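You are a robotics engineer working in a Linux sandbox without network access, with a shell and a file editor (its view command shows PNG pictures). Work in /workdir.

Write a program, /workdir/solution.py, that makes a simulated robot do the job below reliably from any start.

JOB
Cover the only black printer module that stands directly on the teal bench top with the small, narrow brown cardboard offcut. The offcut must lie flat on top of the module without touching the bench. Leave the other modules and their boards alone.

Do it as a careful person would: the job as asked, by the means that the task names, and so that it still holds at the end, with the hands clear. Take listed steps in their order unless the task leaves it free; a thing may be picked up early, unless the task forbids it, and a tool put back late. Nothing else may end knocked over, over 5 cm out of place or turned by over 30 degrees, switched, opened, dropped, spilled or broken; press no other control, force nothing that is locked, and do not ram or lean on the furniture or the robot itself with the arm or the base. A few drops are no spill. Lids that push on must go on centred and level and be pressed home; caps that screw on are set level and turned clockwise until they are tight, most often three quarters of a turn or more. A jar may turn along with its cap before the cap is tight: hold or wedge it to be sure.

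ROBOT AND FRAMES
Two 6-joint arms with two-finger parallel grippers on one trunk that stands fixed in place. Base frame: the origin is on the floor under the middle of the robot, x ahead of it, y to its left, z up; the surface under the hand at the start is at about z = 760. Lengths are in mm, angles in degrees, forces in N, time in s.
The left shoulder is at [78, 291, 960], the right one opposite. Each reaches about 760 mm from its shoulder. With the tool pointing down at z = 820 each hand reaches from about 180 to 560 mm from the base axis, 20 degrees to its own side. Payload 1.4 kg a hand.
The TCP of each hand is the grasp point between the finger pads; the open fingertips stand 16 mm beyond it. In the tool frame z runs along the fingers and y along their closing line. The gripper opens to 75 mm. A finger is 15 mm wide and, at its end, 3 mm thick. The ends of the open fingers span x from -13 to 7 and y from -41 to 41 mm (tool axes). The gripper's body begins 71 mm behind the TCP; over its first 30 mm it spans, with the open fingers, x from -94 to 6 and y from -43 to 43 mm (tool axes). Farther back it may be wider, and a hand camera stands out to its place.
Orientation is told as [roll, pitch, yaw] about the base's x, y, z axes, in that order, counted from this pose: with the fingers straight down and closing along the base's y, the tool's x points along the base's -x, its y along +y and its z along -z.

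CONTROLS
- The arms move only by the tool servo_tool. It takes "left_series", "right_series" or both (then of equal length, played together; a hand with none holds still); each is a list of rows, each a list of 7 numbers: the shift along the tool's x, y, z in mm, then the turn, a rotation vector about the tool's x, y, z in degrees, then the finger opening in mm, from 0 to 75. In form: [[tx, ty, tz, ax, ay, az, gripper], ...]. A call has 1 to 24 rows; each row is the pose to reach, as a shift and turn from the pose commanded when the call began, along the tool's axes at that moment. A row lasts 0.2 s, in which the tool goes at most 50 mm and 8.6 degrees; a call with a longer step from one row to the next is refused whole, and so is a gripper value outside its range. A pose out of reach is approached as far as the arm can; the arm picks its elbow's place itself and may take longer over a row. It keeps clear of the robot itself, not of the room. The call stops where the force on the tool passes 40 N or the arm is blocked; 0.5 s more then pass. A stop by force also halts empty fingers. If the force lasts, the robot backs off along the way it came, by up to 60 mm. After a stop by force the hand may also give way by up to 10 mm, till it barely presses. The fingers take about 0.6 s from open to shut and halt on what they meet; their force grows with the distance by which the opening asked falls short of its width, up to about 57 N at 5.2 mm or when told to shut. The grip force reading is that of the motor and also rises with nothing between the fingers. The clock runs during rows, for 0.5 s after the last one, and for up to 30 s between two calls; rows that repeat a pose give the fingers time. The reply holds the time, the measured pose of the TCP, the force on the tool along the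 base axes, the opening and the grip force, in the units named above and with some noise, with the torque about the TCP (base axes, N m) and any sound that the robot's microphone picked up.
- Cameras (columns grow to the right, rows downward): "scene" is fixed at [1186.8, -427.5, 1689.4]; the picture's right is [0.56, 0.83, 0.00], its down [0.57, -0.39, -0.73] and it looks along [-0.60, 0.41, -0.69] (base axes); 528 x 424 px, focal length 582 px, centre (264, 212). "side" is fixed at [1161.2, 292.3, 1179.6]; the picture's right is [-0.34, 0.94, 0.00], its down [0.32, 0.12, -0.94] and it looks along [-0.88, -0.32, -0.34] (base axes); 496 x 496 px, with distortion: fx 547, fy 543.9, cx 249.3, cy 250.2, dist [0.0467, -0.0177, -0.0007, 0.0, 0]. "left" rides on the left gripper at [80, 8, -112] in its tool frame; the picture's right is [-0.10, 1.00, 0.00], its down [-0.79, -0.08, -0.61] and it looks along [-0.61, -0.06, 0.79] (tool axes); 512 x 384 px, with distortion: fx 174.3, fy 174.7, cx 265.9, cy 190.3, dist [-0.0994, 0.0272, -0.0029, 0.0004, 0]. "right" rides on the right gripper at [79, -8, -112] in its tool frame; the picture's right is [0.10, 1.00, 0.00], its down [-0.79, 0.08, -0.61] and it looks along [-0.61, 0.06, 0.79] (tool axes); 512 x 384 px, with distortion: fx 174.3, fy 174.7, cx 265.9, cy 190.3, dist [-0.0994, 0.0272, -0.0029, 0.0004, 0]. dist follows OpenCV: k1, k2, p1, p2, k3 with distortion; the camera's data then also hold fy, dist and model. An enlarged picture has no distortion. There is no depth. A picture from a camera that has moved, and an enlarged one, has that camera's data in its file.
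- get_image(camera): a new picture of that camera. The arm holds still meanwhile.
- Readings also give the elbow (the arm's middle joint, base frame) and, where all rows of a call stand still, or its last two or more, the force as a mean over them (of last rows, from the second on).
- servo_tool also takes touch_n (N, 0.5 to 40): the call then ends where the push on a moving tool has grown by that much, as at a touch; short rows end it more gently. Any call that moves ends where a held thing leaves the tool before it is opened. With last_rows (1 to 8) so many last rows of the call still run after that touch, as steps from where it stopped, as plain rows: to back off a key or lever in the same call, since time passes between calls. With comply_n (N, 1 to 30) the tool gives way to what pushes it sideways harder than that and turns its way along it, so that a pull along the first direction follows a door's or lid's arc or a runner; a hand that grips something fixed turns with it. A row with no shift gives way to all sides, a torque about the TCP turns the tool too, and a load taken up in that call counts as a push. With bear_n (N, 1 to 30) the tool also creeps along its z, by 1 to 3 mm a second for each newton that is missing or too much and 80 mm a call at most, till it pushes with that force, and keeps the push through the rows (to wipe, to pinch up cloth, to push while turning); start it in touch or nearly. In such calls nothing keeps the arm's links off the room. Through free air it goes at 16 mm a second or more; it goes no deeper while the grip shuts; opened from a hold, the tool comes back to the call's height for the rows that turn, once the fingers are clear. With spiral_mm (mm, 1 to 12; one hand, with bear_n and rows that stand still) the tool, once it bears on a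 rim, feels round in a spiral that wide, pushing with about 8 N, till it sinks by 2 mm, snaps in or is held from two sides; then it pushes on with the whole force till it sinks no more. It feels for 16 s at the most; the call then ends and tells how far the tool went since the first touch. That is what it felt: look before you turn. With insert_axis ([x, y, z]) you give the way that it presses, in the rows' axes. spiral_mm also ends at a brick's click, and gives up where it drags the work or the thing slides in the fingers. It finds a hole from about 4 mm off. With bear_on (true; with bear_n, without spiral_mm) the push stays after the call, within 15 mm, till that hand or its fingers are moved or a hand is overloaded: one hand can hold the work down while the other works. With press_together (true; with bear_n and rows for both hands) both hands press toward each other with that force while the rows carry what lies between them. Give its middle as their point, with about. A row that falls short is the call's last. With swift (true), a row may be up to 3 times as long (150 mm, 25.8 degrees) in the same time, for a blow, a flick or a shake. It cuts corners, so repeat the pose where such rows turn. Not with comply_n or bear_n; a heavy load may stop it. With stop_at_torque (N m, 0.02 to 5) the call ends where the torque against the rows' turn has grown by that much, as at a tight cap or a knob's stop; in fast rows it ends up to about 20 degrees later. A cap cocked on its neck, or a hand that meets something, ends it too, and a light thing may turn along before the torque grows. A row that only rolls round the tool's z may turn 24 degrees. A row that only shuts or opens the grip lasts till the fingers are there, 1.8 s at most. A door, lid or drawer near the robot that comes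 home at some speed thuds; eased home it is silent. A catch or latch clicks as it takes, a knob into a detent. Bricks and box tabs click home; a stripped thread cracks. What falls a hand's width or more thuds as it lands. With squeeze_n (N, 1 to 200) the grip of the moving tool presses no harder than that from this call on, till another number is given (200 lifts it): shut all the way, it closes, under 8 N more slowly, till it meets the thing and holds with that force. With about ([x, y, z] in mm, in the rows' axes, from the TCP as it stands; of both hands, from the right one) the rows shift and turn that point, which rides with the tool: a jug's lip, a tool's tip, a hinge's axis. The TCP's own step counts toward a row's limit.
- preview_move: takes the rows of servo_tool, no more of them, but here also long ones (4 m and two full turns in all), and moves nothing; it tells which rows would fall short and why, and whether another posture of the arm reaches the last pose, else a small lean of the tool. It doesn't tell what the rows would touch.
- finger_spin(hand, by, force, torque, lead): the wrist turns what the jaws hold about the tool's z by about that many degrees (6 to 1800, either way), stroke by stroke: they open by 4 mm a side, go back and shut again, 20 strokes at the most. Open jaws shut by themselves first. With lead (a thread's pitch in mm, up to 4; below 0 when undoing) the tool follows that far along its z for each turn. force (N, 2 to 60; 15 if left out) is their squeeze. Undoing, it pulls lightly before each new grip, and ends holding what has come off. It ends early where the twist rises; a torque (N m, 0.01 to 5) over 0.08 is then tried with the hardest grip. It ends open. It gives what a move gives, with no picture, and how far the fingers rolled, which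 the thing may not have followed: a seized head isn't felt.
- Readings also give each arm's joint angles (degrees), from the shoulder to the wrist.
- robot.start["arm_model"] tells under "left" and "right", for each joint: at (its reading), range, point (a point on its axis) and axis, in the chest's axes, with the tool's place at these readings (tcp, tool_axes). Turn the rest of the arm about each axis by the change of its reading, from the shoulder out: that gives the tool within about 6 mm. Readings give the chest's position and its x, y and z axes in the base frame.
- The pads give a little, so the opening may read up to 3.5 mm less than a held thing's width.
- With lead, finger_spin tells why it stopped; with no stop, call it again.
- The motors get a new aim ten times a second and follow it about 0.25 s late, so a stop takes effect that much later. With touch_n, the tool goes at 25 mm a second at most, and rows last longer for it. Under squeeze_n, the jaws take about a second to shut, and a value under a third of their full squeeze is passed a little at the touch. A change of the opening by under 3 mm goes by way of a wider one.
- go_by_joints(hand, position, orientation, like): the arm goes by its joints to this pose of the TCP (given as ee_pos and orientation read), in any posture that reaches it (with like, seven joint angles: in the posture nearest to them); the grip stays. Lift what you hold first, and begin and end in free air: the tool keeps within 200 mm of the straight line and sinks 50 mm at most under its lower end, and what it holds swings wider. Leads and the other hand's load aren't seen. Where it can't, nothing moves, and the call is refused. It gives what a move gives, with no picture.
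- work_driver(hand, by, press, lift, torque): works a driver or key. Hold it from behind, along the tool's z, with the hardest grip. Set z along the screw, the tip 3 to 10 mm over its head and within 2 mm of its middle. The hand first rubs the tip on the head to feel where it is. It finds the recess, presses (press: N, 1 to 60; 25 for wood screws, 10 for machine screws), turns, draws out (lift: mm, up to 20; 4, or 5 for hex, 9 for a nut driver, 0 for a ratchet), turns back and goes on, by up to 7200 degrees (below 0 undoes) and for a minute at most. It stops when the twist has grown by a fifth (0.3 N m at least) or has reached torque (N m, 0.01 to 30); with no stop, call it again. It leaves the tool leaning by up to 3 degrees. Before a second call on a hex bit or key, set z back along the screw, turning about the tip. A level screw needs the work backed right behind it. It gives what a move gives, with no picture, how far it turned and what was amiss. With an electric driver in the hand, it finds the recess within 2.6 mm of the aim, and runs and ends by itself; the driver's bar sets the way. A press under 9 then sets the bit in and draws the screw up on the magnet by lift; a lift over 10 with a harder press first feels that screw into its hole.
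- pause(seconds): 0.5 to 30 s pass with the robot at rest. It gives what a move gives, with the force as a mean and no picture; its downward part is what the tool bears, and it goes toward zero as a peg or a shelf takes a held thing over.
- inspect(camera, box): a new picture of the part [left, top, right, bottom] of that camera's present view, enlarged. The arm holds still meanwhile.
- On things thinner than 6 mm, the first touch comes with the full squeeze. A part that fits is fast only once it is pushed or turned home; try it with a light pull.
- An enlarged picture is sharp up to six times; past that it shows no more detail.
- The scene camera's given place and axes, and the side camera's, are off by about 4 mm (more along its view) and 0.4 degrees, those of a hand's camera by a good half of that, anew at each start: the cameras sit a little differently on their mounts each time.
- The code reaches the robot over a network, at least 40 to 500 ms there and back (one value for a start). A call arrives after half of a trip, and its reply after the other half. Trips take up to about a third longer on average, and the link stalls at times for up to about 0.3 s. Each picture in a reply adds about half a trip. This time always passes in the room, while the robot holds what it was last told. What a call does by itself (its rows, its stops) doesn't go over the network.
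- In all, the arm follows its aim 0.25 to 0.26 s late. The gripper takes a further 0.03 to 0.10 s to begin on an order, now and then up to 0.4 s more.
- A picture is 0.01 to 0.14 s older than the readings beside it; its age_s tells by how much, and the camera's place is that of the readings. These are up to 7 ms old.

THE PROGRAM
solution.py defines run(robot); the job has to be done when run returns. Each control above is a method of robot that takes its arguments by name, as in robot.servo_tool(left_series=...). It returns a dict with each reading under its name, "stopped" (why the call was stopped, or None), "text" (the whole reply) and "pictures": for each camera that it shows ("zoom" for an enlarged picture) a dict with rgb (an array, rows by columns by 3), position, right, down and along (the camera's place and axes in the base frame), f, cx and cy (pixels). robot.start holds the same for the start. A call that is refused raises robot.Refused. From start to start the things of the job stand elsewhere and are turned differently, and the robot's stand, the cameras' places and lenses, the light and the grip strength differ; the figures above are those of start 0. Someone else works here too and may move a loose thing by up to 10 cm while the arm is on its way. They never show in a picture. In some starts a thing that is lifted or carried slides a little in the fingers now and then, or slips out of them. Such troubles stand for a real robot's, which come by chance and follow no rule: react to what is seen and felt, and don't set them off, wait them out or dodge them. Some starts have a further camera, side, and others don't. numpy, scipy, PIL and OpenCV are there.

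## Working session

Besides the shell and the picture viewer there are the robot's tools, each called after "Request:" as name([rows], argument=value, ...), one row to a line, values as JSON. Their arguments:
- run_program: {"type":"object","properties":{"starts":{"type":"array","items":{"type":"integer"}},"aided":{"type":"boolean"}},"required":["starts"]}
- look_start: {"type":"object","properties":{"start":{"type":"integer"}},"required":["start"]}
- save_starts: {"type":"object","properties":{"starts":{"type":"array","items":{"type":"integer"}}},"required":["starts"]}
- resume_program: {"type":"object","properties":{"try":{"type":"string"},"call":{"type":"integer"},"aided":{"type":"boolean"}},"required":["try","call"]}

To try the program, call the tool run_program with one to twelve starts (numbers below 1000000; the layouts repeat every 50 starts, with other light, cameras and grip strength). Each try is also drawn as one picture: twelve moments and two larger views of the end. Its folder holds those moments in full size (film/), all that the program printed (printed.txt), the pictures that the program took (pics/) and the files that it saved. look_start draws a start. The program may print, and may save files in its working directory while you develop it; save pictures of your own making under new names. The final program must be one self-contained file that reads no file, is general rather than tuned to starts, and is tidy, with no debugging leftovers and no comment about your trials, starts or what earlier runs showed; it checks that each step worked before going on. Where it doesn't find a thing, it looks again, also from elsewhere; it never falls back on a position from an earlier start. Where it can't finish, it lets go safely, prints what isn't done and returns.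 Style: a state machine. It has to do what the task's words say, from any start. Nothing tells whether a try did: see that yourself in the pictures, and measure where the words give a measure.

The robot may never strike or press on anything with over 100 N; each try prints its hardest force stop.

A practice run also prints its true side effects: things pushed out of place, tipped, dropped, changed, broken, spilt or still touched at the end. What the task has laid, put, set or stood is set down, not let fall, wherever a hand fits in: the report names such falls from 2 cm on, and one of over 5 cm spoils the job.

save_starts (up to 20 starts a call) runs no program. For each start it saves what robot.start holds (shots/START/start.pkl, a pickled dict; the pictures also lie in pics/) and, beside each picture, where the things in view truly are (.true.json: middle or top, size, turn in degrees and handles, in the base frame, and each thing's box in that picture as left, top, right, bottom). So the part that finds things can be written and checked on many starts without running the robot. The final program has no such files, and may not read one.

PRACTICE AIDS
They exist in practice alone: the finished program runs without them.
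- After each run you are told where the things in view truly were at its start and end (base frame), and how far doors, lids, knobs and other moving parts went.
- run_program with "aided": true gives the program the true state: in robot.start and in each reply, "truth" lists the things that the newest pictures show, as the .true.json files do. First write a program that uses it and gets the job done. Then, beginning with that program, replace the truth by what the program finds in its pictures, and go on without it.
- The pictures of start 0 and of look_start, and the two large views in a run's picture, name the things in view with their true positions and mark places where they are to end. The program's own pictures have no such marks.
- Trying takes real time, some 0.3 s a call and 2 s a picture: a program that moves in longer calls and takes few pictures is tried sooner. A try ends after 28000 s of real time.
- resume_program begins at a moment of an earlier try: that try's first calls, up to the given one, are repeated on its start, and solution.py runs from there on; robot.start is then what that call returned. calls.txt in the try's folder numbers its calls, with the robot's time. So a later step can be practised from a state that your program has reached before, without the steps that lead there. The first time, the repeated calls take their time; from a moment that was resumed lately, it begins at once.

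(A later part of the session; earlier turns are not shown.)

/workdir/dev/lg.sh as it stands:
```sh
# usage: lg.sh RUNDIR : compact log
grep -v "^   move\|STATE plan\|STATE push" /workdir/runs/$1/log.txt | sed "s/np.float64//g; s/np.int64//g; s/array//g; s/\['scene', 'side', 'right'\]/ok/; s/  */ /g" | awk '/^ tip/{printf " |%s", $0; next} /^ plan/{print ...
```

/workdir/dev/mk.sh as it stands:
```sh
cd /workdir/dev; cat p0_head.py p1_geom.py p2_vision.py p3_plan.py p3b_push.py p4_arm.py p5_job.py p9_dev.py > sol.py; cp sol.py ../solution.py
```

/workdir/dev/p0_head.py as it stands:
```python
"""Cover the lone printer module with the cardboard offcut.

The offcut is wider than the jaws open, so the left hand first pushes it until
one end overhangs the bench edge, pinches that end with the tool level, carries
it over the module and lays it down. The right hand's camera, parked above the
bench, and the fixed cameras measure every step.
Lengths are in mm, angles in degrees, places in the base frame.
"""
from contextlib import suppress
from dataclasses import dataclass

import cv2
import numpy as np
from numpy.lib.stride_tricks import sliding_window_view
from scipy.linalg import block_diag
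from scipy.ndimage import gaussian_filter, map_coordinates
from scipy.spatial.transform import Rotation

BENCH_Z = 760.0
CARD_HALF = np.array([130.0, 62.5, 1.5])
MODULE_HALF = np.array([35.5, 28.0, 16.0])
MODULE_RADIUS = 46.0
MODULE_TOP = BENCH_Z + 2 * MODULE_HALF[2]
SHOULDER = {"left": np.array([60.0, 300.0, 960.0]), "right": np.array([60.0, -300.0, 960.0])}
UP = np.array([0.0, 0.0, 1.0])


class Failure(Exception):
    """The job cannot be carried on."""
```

Request:
run_program(starts=[30,31,32,33,34,35,36,37,38,39,40,41])

```text
start 30: the program ran to its end; ended at 137 s after 106 calls; force stops 0; side effects: none; picture: runs/025_start30/film.png
truly, at the start (base frame, mm): cardboard offcut middle [503.0, 47.0, 761.0], turned -9.0 degrees; printer module middle [669.0, -276.0, 776.0], turned 74.0 degrees; screwdriver cord middle [402.0, -527.0, 766.0]; small module board middle [659.0, -273.0, 761.0], turned 74.0 degrees
truly, at the end (base frame, mm): cardboard offcut middle [678.0, -282.0, 793.0], turned -25.0 degrees; printer module middle [669.0, -276.0, 776.0], turned 74.0 degrees; screwdriver cord middle [402.0, -527.0, 766.0]
truly, parts that move: screwdriver bit turns from 0 (shut) to 360 (open) degrees: 0 at the start, 0 to 0 on the way, 0 at the end; start lever turns from 0 (shut) to 5 (open) degrees: -0 at the start, -0 to -0 on the way, -0 at the end; direction switch slides from 0 (shut) to 8 (open) mm: -0 at the start, -0 to -0 on the way, -0 at the end
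The offcut lies flat on the module.

start 31: the program ran to its end; ended at 141 s after 113 calls; force stops 0; side effects: none; picture: runs/025_start31/film.png
truly, at the start (base frame, mm): cardboard offcut middle [665.0, 137.0, 761.0], turned 48.0 degrees; printer module middle [597.0, -111.0, 776.0], turned 132.0 degrees
truly, at the end (base frame, mm): cardboard offcut middle [607.0, -101.0, 793.0], turned 32.0 degrees; printer module middle [597.0, -111.0, 776.0], turned 132.0 degrees; screwdriver cord middle [402.0, -456.0, 766.0]; supply switch middle [219.0, -584.0, 819.0], turned to 11.0 degrees (shut -11.0, open 11.0); screwdriver speed dial middle [242.0, -624.0, 824.0], turned to 50.0 degrees (shut -50.0, open 50.0)
truly, parts that move: supply switch turns from -11 (shut) to 11 (open) degrees: 11 at the start, 11 to 11 on the way, 11 at the end; screwdriver speed dial turns from -50 (shut) to 50 (open) degrees: 50 at the start, 50 to 50 on the way, 50 at the end
The offcut lies flat on the module.

start 32: the program ran to its end; ended at 111 s after 98 calls; force stops 0; side effects: none; picture: runs/025_start32/film.png
truly, at the start (base frame, mm): cardboard offcut middle [606.0, 148.0, 761.0], turned 97.0 degrees; printer module middle [622.0, -286.0, 776.0], turned -62.0 degrees; small module board middle [632.0, -281.0, 761.0], turned -62.0 degrees
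truly, at the end (base frame, mm): cardboard offcut middle [609.0, -293.0, 793.0], turned 89.0 degrees; printer module middle [622.0, -286.0, 776.0], turned -62.0 degrees; screwdriver cord middle [402.0, -527.0, 766.0]
truly, parts that move: direction switch slides from 0 (shut) to 8 (open) mm: -0 at the start, -0 to -0 on the way, -0 at the end; start lever turns from 0 (shut) to 5 (open) degrees: -0 at the start, -0 to -0 on the way, -0 at the end; screwdriver bit turns from 0 (shut) to 360 (open) degrees: 0 at the start, 0 to 0 on the way, 0 at the end
The offcut lies flat on the module.

start 33: the program ran to its end; ended at 190 s after 160 calls; force stops 0; side effects: none; picture: runs/025_start33/film.png
truly, at the start (base frame, mm): cardboard offcut middle [506.0, 76.0, 761.0], turned -161.0 degrees; printer module middle [615.0, -120.0, 776.0], turned -108.0 degrees; small module board middle [625.0, -123.0, 761.0], turned -108.0 degrees; screwdriver cord middle [438.0, -491.0, 766.0]
truly, at the end (base frame, mm): cardboard offcut middle [603.0, -117.0, 793.0], turned 133.0 degrees; printer module middle [615.0, -120.0, 776.0], turned -108.0 degrees; screwdriver cord middle [438.0, -491.0, 766.0]; supply switch middle [254.0, -619.0, 819.0], turned to 11.0 degrees (shut -11.0, open 11.0)
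truly, parts that move: supply switch turns from -11 (shut) to 11 (open) degrees: 11 at the start, 11 to 11 on the way, 11 at the end
The offcut lies flat on the module.

start 34: the program ran to its end; ended at 186 s after 130 calls; force stops 0; side effects: none; picture: runs/025_start34/film.png
truly, at the start (base frame, mm): cardboard offcut middle [491.0, 113.0, 761.0], turned 60.0 degrees; printer module middle [688.0, -122.0, 776.0], turned -111.0 degrees; screwdriver cord middle [367.0, -491.0, 766.0]
truly, at the end (base frame, mm): cardboard offcut middle [678.0, -120.0, 793.0], turned 91.0 degrees; printer module middle [688.0, -122.0, 776.0], turned -111.0 degrees; screwdriver cord middle [367.0, -491.0, 766.0]
truly, parts that move: screwdriver bit turns from 0 (shut) to 360 (open) degrees: 0 at the start, 0 to 0 on the way, 0 at the end
The offcut lies flat on the module.

start 35: the program ran to its end; ended at 134 s after 144 calls; force stops 0; side effects: none; picture: runs/025_start35/film.png
truly, at the start (base frame, mm): cardboard offcut middle [587.0, 208.0, 761.0], turned 47.0 degrees; printer module middle [545.0, -118.0, 776.0], turned 97.0 degrees
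truly, at the end (base frame, mm): cardboard offcut middle [554.0, -117.0, 793.0], turned -41.0 degrees; printer module middle [545.0, -118.0, 776.0], turned 97.0 degrees; screwdriver cord middle [367.0, -491.0, 766.0]
The offcut lies flat on the module.

start 36: the program ran to its end; ended at 138 s after 142 calls; force stops 0; side effects: none; picture: runs/025_start36/film.png
truly, at the start (base frame, mm): cardboard offcut middle [472.0, 97.0, 761.0], turned -176.0 degrees; printer module middle [568.0, -178.0, 776.0], turned 127.0 degrees; screwdriver cord middle [402.0, -456.0, 766.0]
truly, at the end (base frame, mm): cardboard offcut middle [578.0, -169.0, 793.0], turned 133.0 degrees; printer module middle [568.0, -178.0, 776.0], turned 127.0 degrees; screwdriver cord middle [402.0, -456.0, 766.0]; supply switch middle [219.0, -584.0, 819.0], turned to 11.0 degrees (shut -11.0, open 11.0); screwdriver speed dial middle [242.0, -624.0, 824.0], turned to 50.0 degrees (shut -50.0, open 50.0)
truly, parts that move: supply switch turns from -11 (shut) to 11 (open) degrees: 11 at the start, 11 to 11 on the way, 11 at the end; screwdriver speed dial turns from -50 (shut) to 50 (open) degrees: 50 at the start, 50 to 50 on the way, 50 at the end
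The offcut lies flat on the module.

start 37: the program ran to its end; ended at 123 s after 107 calls; force stops 0; side effects: none; picture: runs/025_start37/film.png
truly, at the start (base frame, mm): cardboard offcut middle [598.0, 215.0, 761.0], turned -60.0 degrees; printer module middle [527.0, -178.0, 776.0], turned 111.0 degrees; screwdriver cord middle [367.0, -420.0, 766.0]
truly, at the end (base frame, mm): cardboard offcut middle [540.0, -170.0, 793.0], turned -90.0 degrees; printer module middle [527.0, -178.0, 776.0], turned 111.0 degrees; screwdriver cord middle [367.0, -420.0, 766.0]; supply switch middle [184.0, -548.0, 819.0], turned to 11.0 degrees (shut -11.0, open 11.0); screwdriver speed dial middle [207.0, -588.0, 824.0], turned to 50.0 degrees (shut -50.0, open 50.0); screwdriver power supply middle [198.0, -580.0, 787.0], turned -135.0 degrees
truly, parts that move: supply switch turns from -11 (shut) to 11 (open) degrees: 11 at the start, 11 to 11 on the way, 11 at the end; screwdriver speed dial turns from -50 (shut) to 50 (open) degrees: 50 at the start, 50 to 50 on the way, 50 at the end; start lever turns from 0 (shut) to 5 (open) degrees: -0 at the start, -0 to -0 on the way, -0 at the end; screwdriver bit turns from 0 (shut) to 360 (open) degrees: 0 at the start, 0 to 0 on the way, 0 at the end
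The offcut lies flat on the module.

start 38: the program ran to its end; ended at 144 s after 137 calls; force stops 0; side effects: none; picture: runs/025_start38/film.png
truly, at the start (base frame, mm): cardboard offcut middle [463.0, 17.0, 761.0], turned 124.0 degrees; printer module middle [590.0, -299.0, 776.0], turned 80.0 degrees; small module board middle [580.0, -297.0, 761.0], turned 80.0 degrees; screwdriver cord middle [402.0, -527.0, 766.0]
truly, at the end (base frame, mm): cardboard offcut middle [604.0, -301.0, 793.0], turned 148.0 degrees; printer module middle [590.0, -299.0, 776.0], turned 80.0 degrees; screwdriver cord middle [402.0, -527.0, 766.0]
truly, parts that move: start lever turns from 0 (shut) to 5 (open) degrees: -0 at the start, -0 to -0 on the way, -0 at the end
The offcut lies flat on the module.

start 39: the program ran to its end; ended at 130 s after 122 calls; force stops 0; side effects: none; picture: runs/025_start39/film.png
truly, at the start (base frame, mm): cardboard offcut middle [518.0, 136.0, 761.0], turned -64.0 degrees; printer module middle [410.0, -223.0, 776.0], turned 66.0 degrees; screwdriver cord middle [332.0, -527.0, 766.0]
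truly, at the end (base frame, mm): cardboard offcut middle [419.0, -227.0, 793.0], turned -73.0 degrees; printer module middle [410.0, -223.0, 776.0], turned 66.0 degrees; screwdriver cord middle [332.0, -527.0, 766.0]
The offcut lies flat on the module.

start 40: the program ran to its end; ended at 129 s after 101 calls; force stops 0; side effects: none; picture: runs/025_start40/film.png
truly, at the start (base frame, mm): cardboard offcut middle [593.0, 155.0, 761.0], turned 13.0 degrees; printer module middle [500.0, -240.0, 776.0], turned 93.0 degrees; small module board middle [489.0, -240.0, 761.0], turned 93.0 degrees; screwdriver cord middle [402.0, -527.0, 766.0]
truly, at the end (base frame, mm): cardboard offcut middle [510.0, -238.0, 793.0], turned -30.0 degrees; printer module middle [500.0, -240.0, 776.0], turned 93.0 degrees; screwdriver cord middle [402.0, -527.0, 766.0]
The offcut lies flat on the module.

start 41: the program ran to its end; ended at 174 s after 151 calls; force stops 0; side effects: none; picture: runs/025_start41/film.png
truly, at the start (base frame, mm): cardboard offcut middle [508.0, 154.0, 761.0], turned 64.0 degrees; printer module middle [629.0, -247.0, 776.0], turned 167.0 degrees; screwdriver cord middle [402.0, -456.0, 766.0]
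truly, at the end (base frame, mm): cardboard offcut middle [631.0, -236.0, 793.0], turned 87.0 degrees; printer module middle [629.0, -247.0, 776.0], turned 167.0 degrees; screwdriver cord middle [402.0, -456.0, 766.0]; supply switch middle [219.0, -584.0, 819.0], turned to 11.0 degrees (shut -11.0, open 11.0); screwdriver speed dial middle [242.0, -624.0, 824.0], turned to 50.0 degrees (shut -50.0, open 50.0)
truly, parts that move: supply switch turns from -11 (shut) to 11 (open) degrees: 11 at the start, 11 to 11 on the way, 11 at the end; screwdriver speed dial turns from -50 (shut) to 50 (open) degrees: 50 at the start, 50 to 50 on the way, 50 at the end; start lever turns from 0 (shut) to 5 (open) degrees: -0 at the start, -0 to -0 on the way, -0 at the end; direction switch slides from 0 (shut) to 8 (open) mm: -0 at the start, -0 to -0 on the way, -0 at the end; screwdriver bit turns from 0 (shut) to 360 (open) degrees: 0 at the start, 0 to 0 on the way, 0 at the end
The offcut lies flat on the module.
```

```bash
cd /workdir/dev; ls ../runs/025_start30 ../runs/025_start30/film | tr '\n' ' '; cat > ends.py <<'EOF'
import sys,glob,cv2,numpy as np
ims=[]
for d in sorted(glob.glob(f'/workdir/runs/{sys.argv[1]}_*')):
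    im=cv2.imread(sorted(glob.glob(d+'/film/*.png'))[-1]) if len(sys.argv)>2 else cv2.imread(d+'/film.png')[600:,:640]
    im=cv2.resize(im,(480,300)); cv2.putText(im,d.split('start')[1],(5,25),0,.8,(0,255,255),2); ims.append(im)
while len(ims)%4: ims.append(ims[0]*0)
cv2.imwrite('/workdir/dev/m.png',np.vstack([np.hstack(ims[k:k+4]) for k in range(0,len(ims),4)]))
EOF
python3 ends.py 025
```

```text
../runs/025_start30: calls.txt film film.png pics printed.txt solution.py  ../runs/025_start30/film: 00_0s.png 01_10s.png 02_12s.png 03_49s.png 04_61s.png 05_75s.png 06_81s.png 07_96s.png 08_102s.png 09_115s.png 10_122s.png 11_137s.png 
```

View /workdir/dev/m.png

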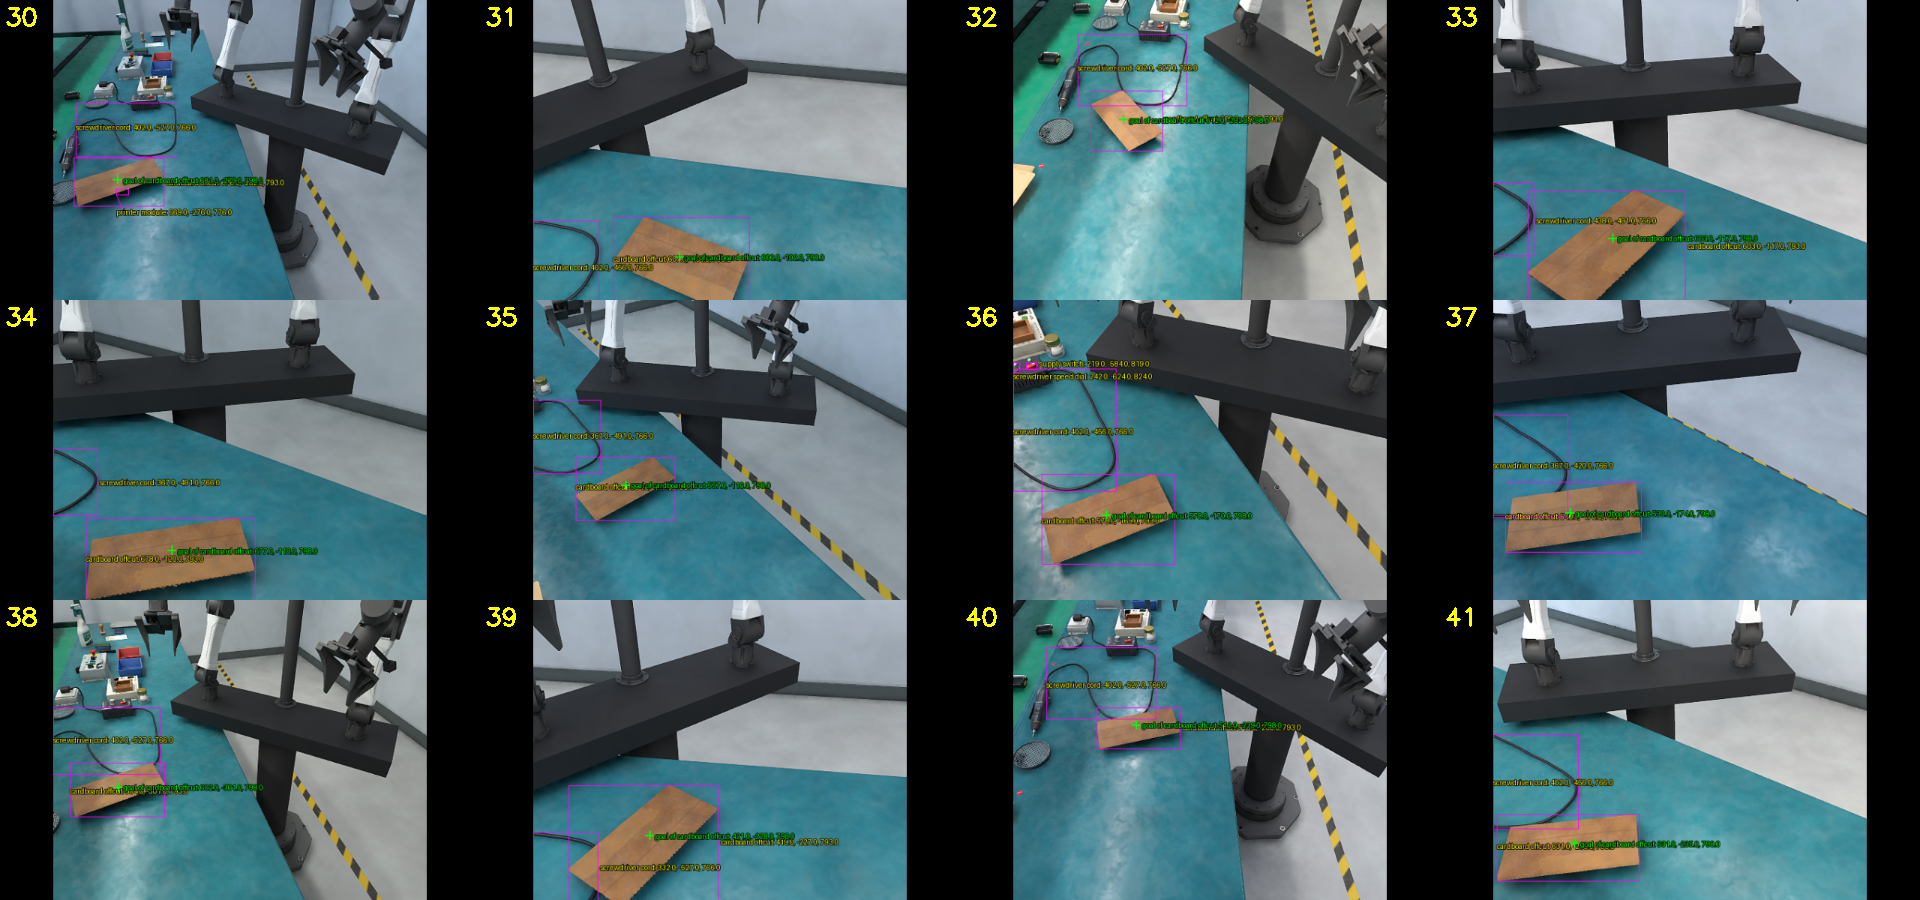

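Request:
run_program(starts=[42,43,44,45,46,47,48,49])

```text
start 42: the program ran to its end; ended at 209 s after 193 calls; force stops 0; side effects: none; picture: runs/026_start42/film.png
truly, at the start (base frame, mm): cardboard offcut middle [552.0, 228.0, 761.0], turned -137.0 degrees; printer module middle [679.0, -86.0, 776.0], turned -77.0 degrees; screwdriver cord middle [402.0, -456.0, 766.0]; small module board middle [689.0, -84.0, 761.0], turned -77.0 degrees
truly, at the end (base frame, mm): cardboard offcut middle [667.0, -86.0, 793.0], turned 158.0 degrees; printer module middle [679.0, -86.0, 776.0], turned -77.0 degrees; screwdriver cord middle [402.0, -456.0, 766.0]; supply switch middle [219.0, -584.0, 819.0], turned to 11.0 degrees (shut -11.0, open 11.0); screwdriver speed dial middle [242.0, -624.0, 824.0], turned to 50.0 degrees (shut -50.0, open 50.0)
truly, parts that move: supply switch turns from -11 (shut) to 11 (open) degrees: 11 at the start, 11 to 11 on the way, 11 at the end; screwdriver speed dial turns from -50 (shut) to 50 (open) degrees: 50 at the start, 50 to 50 on the way, 50 at the end; screwdriver bit turns from 0 (shut) to 360 (open) degrees: 0 at the start, 0 to 0 on the way, 0 at the end
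The offcut lies flat on the module.

start 43: the program ran to its end; ended at 132 s after 132 calls; force stops 0; side effects: none; picture: runs/026_start43/film.png
truly, at the start (base frame, mm): cardboard offcut middle [622.0, 76.0, 761.0], turned -6.0 degrees; printer module middle [613.0, -209.0, 776.0], turned 125.0 degrees; screwdriver cord middle [402.0, -527.0, 766.0]
truly, at the end (base frame, mm): cardboard offcut middle [618.0, -202.0, 793.0], turned -16.0 degrees; printer module middle [613.0, -209.0, 776.0], turned 125.0 degrees; screwdriver cord middle [402.0, -527.0, 766.0]
The offcut lies flat on the module.

start 44: the program ran to its end; ended at 137 s after 162 calls; force stops 0; side effects: none; picture: runs/026_start44/film.png
truly, at the start (base frame, mm): cardboard offcut middle [551.0, 222.0, 761.0], turned 37.0 degrees; printer module middle [624.0, -128.0, 776.0], turned 103.0 degrees; small module board middle [614.0, -130.0, 761.0], turned 103.0 degrees; screwdriver cord middle [367.0, -491.0, 766.0]
truly, at the end (base frame, mm): cardboard offcut middle [634.0, -124.0, 793.0], turned -23.0 degrees; printer module middle [624.0, -128.0, 776.0], turned 103.0 degrees; screwdriver cord middle [367.0, -491.0, 766.0]
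truly, parts that move: screwdriver bit turns from 0 (shut) to 360 (open) degrees: 0 at the start, 0 to 0 on the way, 0 at the end
The offcut lies flat on the module.

start 45: the program ran to its end; ended at 155 s after 145 calls; force stops 0; side effects: none; picture: runs/026_start45/film.png
truly, at the start (base frame, mm): cardboard offcut middle [408.0, 98.0, 761.0], turned 160.0 degrees; printer module middle [515.0, -242.0, 776.0], turned 72.0 degrees; small module board middle [505.0, -238.0, 761.0], turned 72.0 degrees; screwdriver cord middle [332.0, -456.0, 766.0]; supply switch middle [148.0, -584.0, 819.0], turned to 11.0 degrees (shut -11.0, open 11.0)
truly, at the end (base frame, mm): cardboard offcut middle [523.0, -250.0, 793.0], turned 102.0 degrees; printer module middle [515.0, -242.0, 776.0], turned 72.0 degrees; screwdriver cord middle [332.0, -456.0, 766.0]; supply switch middle [148.0, -584.0, 819.0], turned to 11.0 degrees (shut -11.0, open 11.0)
truly, parts that move: supply switch turns from -11 (shut) to 11 (open) degrees: 11 at the start, 11 to 11 on the way, 11 at the end; start lever turns from 0 (shut) to 5 (open) degrees: -0 at the start, -0 to -0 on the way, -0 at the end; screwdriver bit turns from 0 (shut) to 360 (open) degrees: 0 at the start, 0 to 0 on the way, 0 at the end
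The offcut lies flat on the module.

start 46: the program ran to its end; ended at 1051 s after 916 calls; force stops 0; side effects: module work was pushed out of place; driver cord was pushed out of place; picture: runs/026_start46/film.png
truly, at the start (base frame, mm): cardboard offcut middle [367.0, -9.0, 761.0], turned -9.0 degrees; printer module middle [526.0, -252.0, 776.0], turned 42.0 degrees; screwdriver cord middle [332.0, -527.0, 766.0]; small module board middle [519.0, -244.0, 761.0], turned 42.0 degrees; supply switch middle [148.0, -654.0, 819.0], turned to 11.0 degrees (shut -11.0, open 11.0); electric screwdriver middle [599.0, -598.0, 779.0], turned -39.0 degrees; screwdriver speed dial middle [171.0, -694.0, 824.0], turned to 50.0 degrees (shut -50.0, open 50.0); screwdriver power supply middle [163.0, -686.0, 787.0], turned -135.0 degrees; screw tray middle [737.0, -406.0, 767.0], turned -135.0 degrees
truly, at the end (base frame, mm): cardboard offcut middle [451.0, 73.0, 761.0], turned -47.0 degrees; printer module middle [528.0, -255.0, 776.0], turned -17.0 degrees; small module board middle [526.0, -239.0, 762.0], turned 30.0 degrees; screwdriver cord middle [347.0, -451.0, 766.0]
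truly, parts that move: supply switch turns from -11 (shut) to 11 (open) degrees: 11 at the start, 11 to 11 on the way, 11 at the end; screwdriver speed dial turns from -50 (shut) to 50 (open) degrees: 50 at the start, 50 to 50 on the way, 50 at the end; screwdriver bit turns from 0 (shut) to 360 (open) degrees: 0 at the start, 0 to 0 on the way, 0 at the end; direction switch slides from 0 (shut) to 8 (open) mm: -0 at the start, -0 to -0 on the way, -0 at the end
Not done: the offcut does not cover the module (the step 'touch_down' keeps going wrong).

start 47: the program ran to its end; ended at 263 s after 269 calls; force stops 0; side effects: none; picture: runs/026_start47/film.png
truly, at the start (base frame, mm): cardboard offcut middle [554.0, 105.0, 761.0], turned -55.0 degrees; printer module middle [554.0, -193.0, 776.0], turned -56.0 degrees; small module board middle [563.0, -188.0, 761.0], turned -56.0 degrees; screwdriver cord middle [438.0, -491.0, 766.0]
truly, at the end (base frame, mm): cardboard offcut middle [542.0, -201.0, 793.0], turned -108.0 degrees; printer module middle [554.0, -194.0, 776.0], turned -55.0 degrees; screwdriver cord middle [438.0, -491.0, 766.0]; supply switch middle [254.0, -619.0, 819.0], turned to 11.0 degrees (shut -11.0, open 11.0)
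truly, parts that move: supply switch turns from -11 (shut) to 11 (open) degrees: 11 at the start, 11 to 11 on the way, 11 at the end; direction switch slides from 0 (shut) to 8 (open) mm: -0 at the start, -0 to -0 on the way, -0 at the end; start lever turns from 0 (shut) to 5 (open) degrees: -0 at the start, -0 to -0 on the way, -0 at the end; screwdriver bit turns from 0 (shut) to 360 (open) degrees: 0 at the start, 0 to 0 on the way, 0 at the end
The offcut lies flat on the module.

start 48: the program ran to its end; ended at 120 s after 122 calls; force stops 0; side effects: none; picture: runs/026_start48/film.png
truly, at the start (base frame, mm): cardboard offcut middle [550.0, 21.0, 761.0], turned 162.0 degrees; printer module middle [673.0, -215.0, 776.0], turned 130.0 degrees; screwdriver cord middle [367.0, -491.0, 766.0]
truly, at the end (base frame, mm): cardboard offcut middle [684.0, -207.0, 793.0], turned 145.0 degrees; printer module middle [673.0, -215.0, 776.0], turned 130.0 degrees; screwdriver cord middle [367.0, -491.0, 766.0]
truly, parts that move: screwdriver bit turns from 0 (shut) to 360 (open) degrees: 0 at the start, 0 to 0 on the way, 0 at the end; start lever turns from 0 (shut) to 5 (open) degrees: -0 at the start, -0 to -0 on the way, -0 at the end
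The offcut lies flat on the module.

start 49: the program ran to its end; ended at 102 s after 116 calls; force stops 0; side effects: none; picture: runs/026_start49/film.png
truly, at the start (base frame, mm): cardboard offcut middle [544.0, 111.0, 761.0], turned -107.0 degrees; printer module middle [665.0, -105.0, 776.0], turned 79.0 degrees; small module board middle [655.0, -103.0, 761.0], turned 79.0 degrees; screwdriver cord middle [402.0, -527.0, 766.0]
truly, at the end (base frame, mm): cardboard offcut middle [676.0, -108.0, 793.0], turned -87.0 degrees; printer module middle [665.0, -105.0, 776.0], turned 79.0 degrees; screwdriver cord middle [402.0, -527.0, 766.0]
The offcut lies flat on the module.
```

View /workdir/runs/026_start46/film.png

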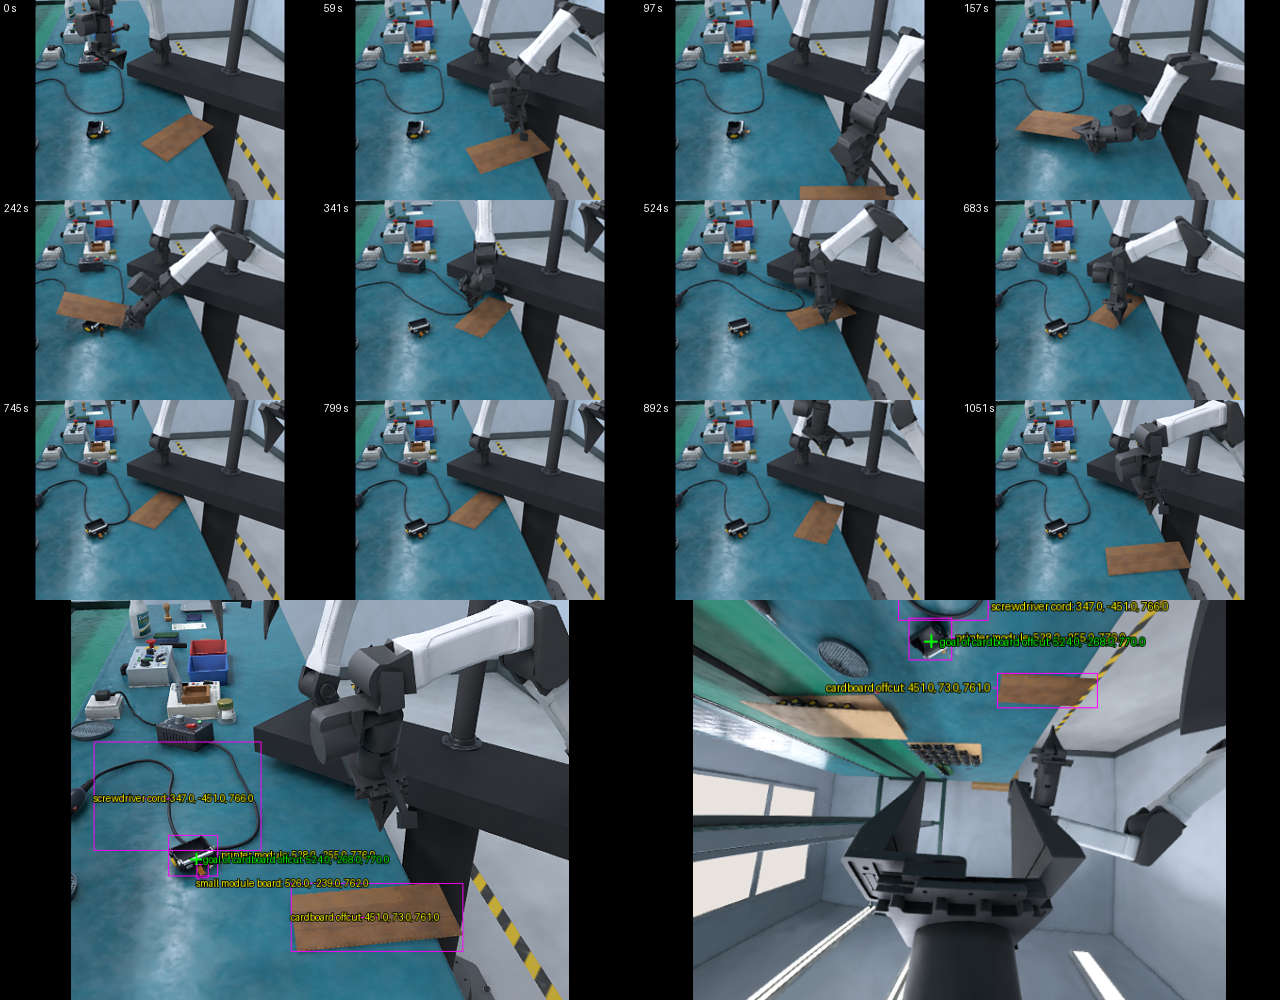

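```bash
cd /workdir/dev; sh mk.sh; awk '{print $4}' ../runs/026_start46/calls.txt | head -5; awk '{print $NF}' ../runs/026_start46/calls.txt | cut -c1 | tr -d '\n' | head -c 1000
```

```text
go_by_joints
servo_tool
go_by_joints
servo_tool
get_image
gsgsggggiiiigggiiiiigggggsggiiisssiiisiiisiiisiiisssgsggiiisssiiisiiisiiisiiisiiisiiisssgsgiiiissiiisssssiiiggiiissiiiiiisiiisiiisiiisiiisssgsiigiiggggiiiiggggggggsggiiisssiiisiiisiiisiiisiiisiiissssgsgsggiigisgsggiiisssiiisiiisiiisssgsggiiisssiiisiiisiiisiiisiiisiiisiiisiiisiiisiiisiiisiiisiiisiiisiiisiiisiiisiiisiiisiiisiiisiiisiiisiiisiiisiiisiiisiiisiiisiiisiiisiiisiiisiiisssssgsgsggiigisssiiisiiisiiisiiisiiisiiisiiisiiisiiisiiisssgsggiiisgsggiiisssiiisiiisiiisssgsggiiisssiiisiiisssgsgiiiisssiiisiiisiiisiiisiiisiiisiiisiiisssgsggiiisssiiisiiisiiisssgsgiiiisssiiisiiisiiisiiisiiissssgsggiiisssiiisiiisiiisiiisiiisiiissssgsggggiiiigggiiiiggggssgsggggiiiigggiiiiggggssgsggggiiiigggiiiigggggsggiiisssiiisiiisiiisiiisiiisiiisiiisiiisiiisssgsgiiiisssiiissiiissgsggiiisssiiisiiisiiisiiisiiisiiisssgsggiiisssiiisiiisssgsggiiisssiiissiiisiiisiiissgsggiiisssiiisiiisiiissssgsggiiisssiiisiiisiiisiiisiiisiiisiiisss
```

```bash
cd /workdir/dev && sed -n '120,175p' ../runs/026_start46/calls.txt | awk '{printf "%s %s %s | ", $1,$2,substr($4,1,3)}'; echo; ls ../runs/026_start46/pics | grep png | sed -n '85,140p' | tr '\n' ' '
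```

```text
120 148.1 ins | 121 148.6 ins | 122 153.0 ser | 123 153.3 ins | 124 153.8 ins | 125 154.3 ins | 126 156.3 ser | 127 156.7 ins | 128 157.1 ins | 129 157.6 ins | 130 158.9 ser | 131 159.2 ins | 132 159.7 ins | 133 160.2 ins | 134 161.6 ser | 135 161.9 ins | 136 162.5 ins | 137 162.9 ins | 138 167.0 ser | 139 169.4 ser | 140 171.2 ser | 141 173.1 go_ | 142 174.3 ser | 143 174.6 ins | 144 175.1 ins | 145 175.6 get | 146 176.1 ins | 147 176.6 ins | 148 177.1 get | 149 178.5 get | 150 179.8 get | 151 181.2 get | 152 182.5 ins | 153 183.0 ins | 154 183.5 ins | 155 184.0 ins | 156 184.6 get | 157 185.0 get | 158 185.5 get | 159 186.1 get | 160 186.6 get | 161 187.1 get | 162 187.6 get | 163 215.4 go_ | 164 217.2 ser | 165 217.5 get | 166 218.0 get | 167 218.5 ins | 168 219.0 ins | 169 219.5 ins | 170 221.2 ser | 171 222.2 ser | 172 223.9 ser | 173 224.2 ins | 174 224.7 ins | 175 225.2 ins | 
136_zoom.png 137_zoom.png 140_zoom.png 141_zoom.png 142_zoom.png 144_zoom.png 145_zoom.png 147_zoom.png 149_zoom.png 150_zoom.png 151_zoom.png 153_zoom.png 154_zoom.png 155_zoom.png 162_zoom.png 163_zoom.png 164_left.png 165_zoom.png 167_zoom.png 168_scene.png 169_side.png 170_left.png 171_right.png 172_zoom.png 173_zoom.png 174_zoom.png 175_zoom.png 176_scene.png 177_left.png 178_right.png 179_scene.png 180_side.png 181_left.png 182_right.png 186_left.png 187_left.png 188_zoom.png 189_zoom.png 190_zoom.png 194_zoom.png 195_zoom.png 196_zoom.png 199_zoom.png 200_zoom.png 201_zoom.png 203_zoom.png 204_zoom.png 205_zoom.png 207_zoom.png 208_zoom.png 209_zoom.png 211_zoom.png 212_zoom.png 213_zoom.png 216_zoom.png 217_zoom.png 
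```

Request:
run_program(starts=[46,47], aided=true)

```text
start 46: the program ran to its end; ended at 201 s after 161 calls; force stops 0; side effects: none; picture: runs/027_start46/film.png
truly, at the start (base frame, mm): cardboard offcut middle [367.0, -9.0, 761.0], turned -9.0 degrees; printer module middle [526.0, -252.0, 776.0], turned 42.0 degrees; screwdriver cord middle [332.0, -527.0, 766.0]; small module board middle [519.0, -244.0, 761.0], turned 42.0 degrees; supply switch middle [148.0, -654.0, 819.0], turned to 11.0 degrees (shut -11.0, open 11.0); electric screwdriver middle [599.0, -598.0, 779.0], turned -39.0 degrees; screwdriver speed dial middle [171.0, -694.0, 824.0], turned to 50.0 degrees (shut -50.0, open 50.0); screwdriver power supply middle [163.0, -686.0, 787.0], turned -135.0 degrees; screw tray middle [737.0, -406.0, 767.0], turned -135.0 degrees
truly, at the end (base frame, mm): cardboard offcut middle [531.0, -262.0, 793.0], turned -64.0 degrees; printer module middle [526.0, -252.0, 776.0], turned 42.0 degrees; screwdriver cord middle [332.0, -527.0, 766.0]
truly, parts that move: supply switch turns from -11 (shut) to 11 (open) degrees: 11 at the start, 11 to 11 on the way, 11 at the end; screwdriver speed dial turns from -50 (shut) to 50 (open) degrees: 50 at the start, 50 to 50 on the way, 50 at the end; screwdriver bit turns from 0 (shut) to 360 (open) degrees: 0 at the start, 0 to 0 on the way, 0 at the end
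The offcut lies flat on the module.
ST.......T....PCLV

start 47: the program ran to its end; ended at 243 s after 223 calls; force stops 0; side effects: none; picture: runs/027_start47/film.png
truly, at the start (base frame, mm): cardboard offcut middle [554.0, 105.0, 761.0], turned -55.0 degrees; printer module middle [554.0, -193.0, 776.0], turned -56.0 degrees; small module board middle [563.0, -188.0, 761.0], turned -56.0 degrees; screwdriver cord middle [438.0, -491.0, 766.0]
truly, at the end (base frame, mm): cardboard offcut middle [543.0, -202.0, 793.0], turned -87.0 degrees; printer module middle [554.0, -194.0, 776.0], turned -56.0 degrees; screwdriver cord middle [438.0, -491.0, 766.0]; supply switch middle [254.0, -619.0, 819.0], turned to 11.0 degrees (shut -11.0, open 11.0)
truly, parts that move: supply switch turns from -11 (shut) to 11 (open) degrees: 11 at the start, 11 to 11 on the way, 11 at the end; direction switch slides from 0 (shut) to 8 (open) mm: -0 at the start, -0 to -0 on the way, -0 at the end; start lever turns from 0 (shut) to 5 (open) degrees: -0 at the start, -0 to -0 on the way, -0 at the end; screwdriver bit turns from 0 (shut) to 360 (open) degrees: 0 at the start, 0 to 0 on the way, 0 at the end
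The offcut lies flat on the module.
SPCLVST......PPCLV
```

```bash
cd /workdir/dev && ls; wc -l p*.py
```

```text
bak
base.py
col.py
common.py
e1.py
e2.py
e3.py
e4.py
e5.py
e6.py
ends.py
final.py
fitpush.py
kin.py
layouts.pkl
lg.sh
lg2.sh
m.png
m0.png
m_scene.png
m_side.png
mk.sh
mk2.sh
mkfinal.py
mont.py
p0_head.py
p1_geom.py
p2_vision.py
p3_plan.py
p3b_push.py
p4_arm.py
p5_job.py
p9_dev.py
p9b_faults.py
p9c_faults.py
pushdata.npy
pv.py
sm.py
sol.py
t1.py
t10.py
t11.py
t12.py
t13.py
t14.pkl
t14.py
t2.py
t3.py
t4.py
t5.py
t6.py
t7.py
t8.py
t9.py
   31 p0_head.py
  137 p1_geom.py
  417 p2_vision.py
  172 p3_plan.py
  211 p3b_push.py
   98 p4_arm.py
  366 p5_job.py
   58 p9_dev.py
   56 p9b_faults.py
   16 p9c_faults.py
    8 pv.py
 1570 total
```

```bash
cd /workdir/dev && cat lg2.sh sm.py pv.py; ls /workdir; ls /workdir/runs 2>/dev/null | tail -30
```

```text
sh lg.sh $1 300 | sed 's/ plan merit/m/; s/\[.scene., .side.\]/scsi/; s/\[.scene., .right.\]/scri/; s/ card \[[^]]*\]//; s/\[ */[/g; s/(//g; s/)//g' | cut -c1-${2:-150}
import sys,glob,re,numpy as np,collections
np.set_printoptions(precision=1,suppress=True,linewidth=200)
num=lambda s:np.array(s.split(),float)
for d in sorted(glob.glob(f'/workdir/runs/{sys.argv[1]}_*'),key=lambda d:int(d.split('start')[1])):
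    L=open(d+'/log.txt').read().split('\n'); used=collections.Counter(); errs=[]; ins=[]; st=''; notes=[]; grips=[]
    for l in L:
        if l.startswith('STATE'): st=l[6:]
        if l.startswith('   card None'): notes.append('lost@'+st)
        elif l.startswith('   card'):
            used[''.join(x[:2] for x in eval(l[l.rindex('['):]))]+=1
            m=re.search(r'err \[(.*?)\]',l)
            if m: errs.append(num(m[1]))
            m=re.search(r'\((-?\d+), (-?\d+), (-?\d+)\)',l)
            if m: ins.append(int(m[2]))
        if l.startswith('   register False'): notes.append('noreg@'+st)
        if 'stopped' in l: notes.append(('left' if 'held thing' in l else 'STOP')+'@'+st)
        if 'short' in l or 'sound' in l: notes.append('SND@'+st)
        if l.startswith('   grip'): grips.append(num(l.split('[')[1].split(']')[0]))
        if l.startswith('   module'): notes.append('mod'+(re.search(r'err (\[.*?\]|None)',l)[1].replace('  ',' ') if 'err [' in l else ('NONE' if 'module None' in l else '')))
        if l.startswith('   verify'): notes.append(re.sub(r'array|np.float64|\d{4,}| ','',l[9:]))
        if l.startswith('   lay merit'): notes.append('lay'+l[12:])
    print(d.split('_')[1],dict(used),'maxerr',np.abs(errs).max(0) if errs else '','minin',min(ins) if ins else '','grip',grips and (grips[0],np.ptp(grips,axis=0),len(grips)),'\n     ',' '.join(notes))
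import sys
from common import *
run=sys.argv[1]; pat=sys.argv[2] if len(sys.argv)>2 else '*zoom*'; cols=int(sys.argv[3]) if len(sys.argv)>3 else 4; sc=float(sys.argv[4]) if len(sys.argv)>4 else 0.8
d=sorted(glob.glob('/workdir/runs/*'))[-1] if run=='last' else glob.glob(f'/workdir/runs/{run}*')[0]
fs=[]
for p in pat.split(','): fs+=glob.glob(f'{d}/pics/{p}.png')
fs=sorted(set(fs))
cv2.imwrite('/workdir/dev/m.png',mont([cv2.imread(f) for f in fs],cols,sc,[os.path.basename(f)[:-4] for f in fs]))
dev
pics
runs
shots
solution.py
start0
024_start270
024_start274
024_start275
024_start279
024_start308
024_start314
024_start324
024_start358
025_start30
025_start31
025_start32
025_start33
025_start34
025_start35
025_start36
025_start37
025_start38
025_start39
025_start40
025_start41
026_start42
026_start43
026_start44
026_start45
026_start46
026_start47
026_start48
026_start49
027_start46
027_start47
```

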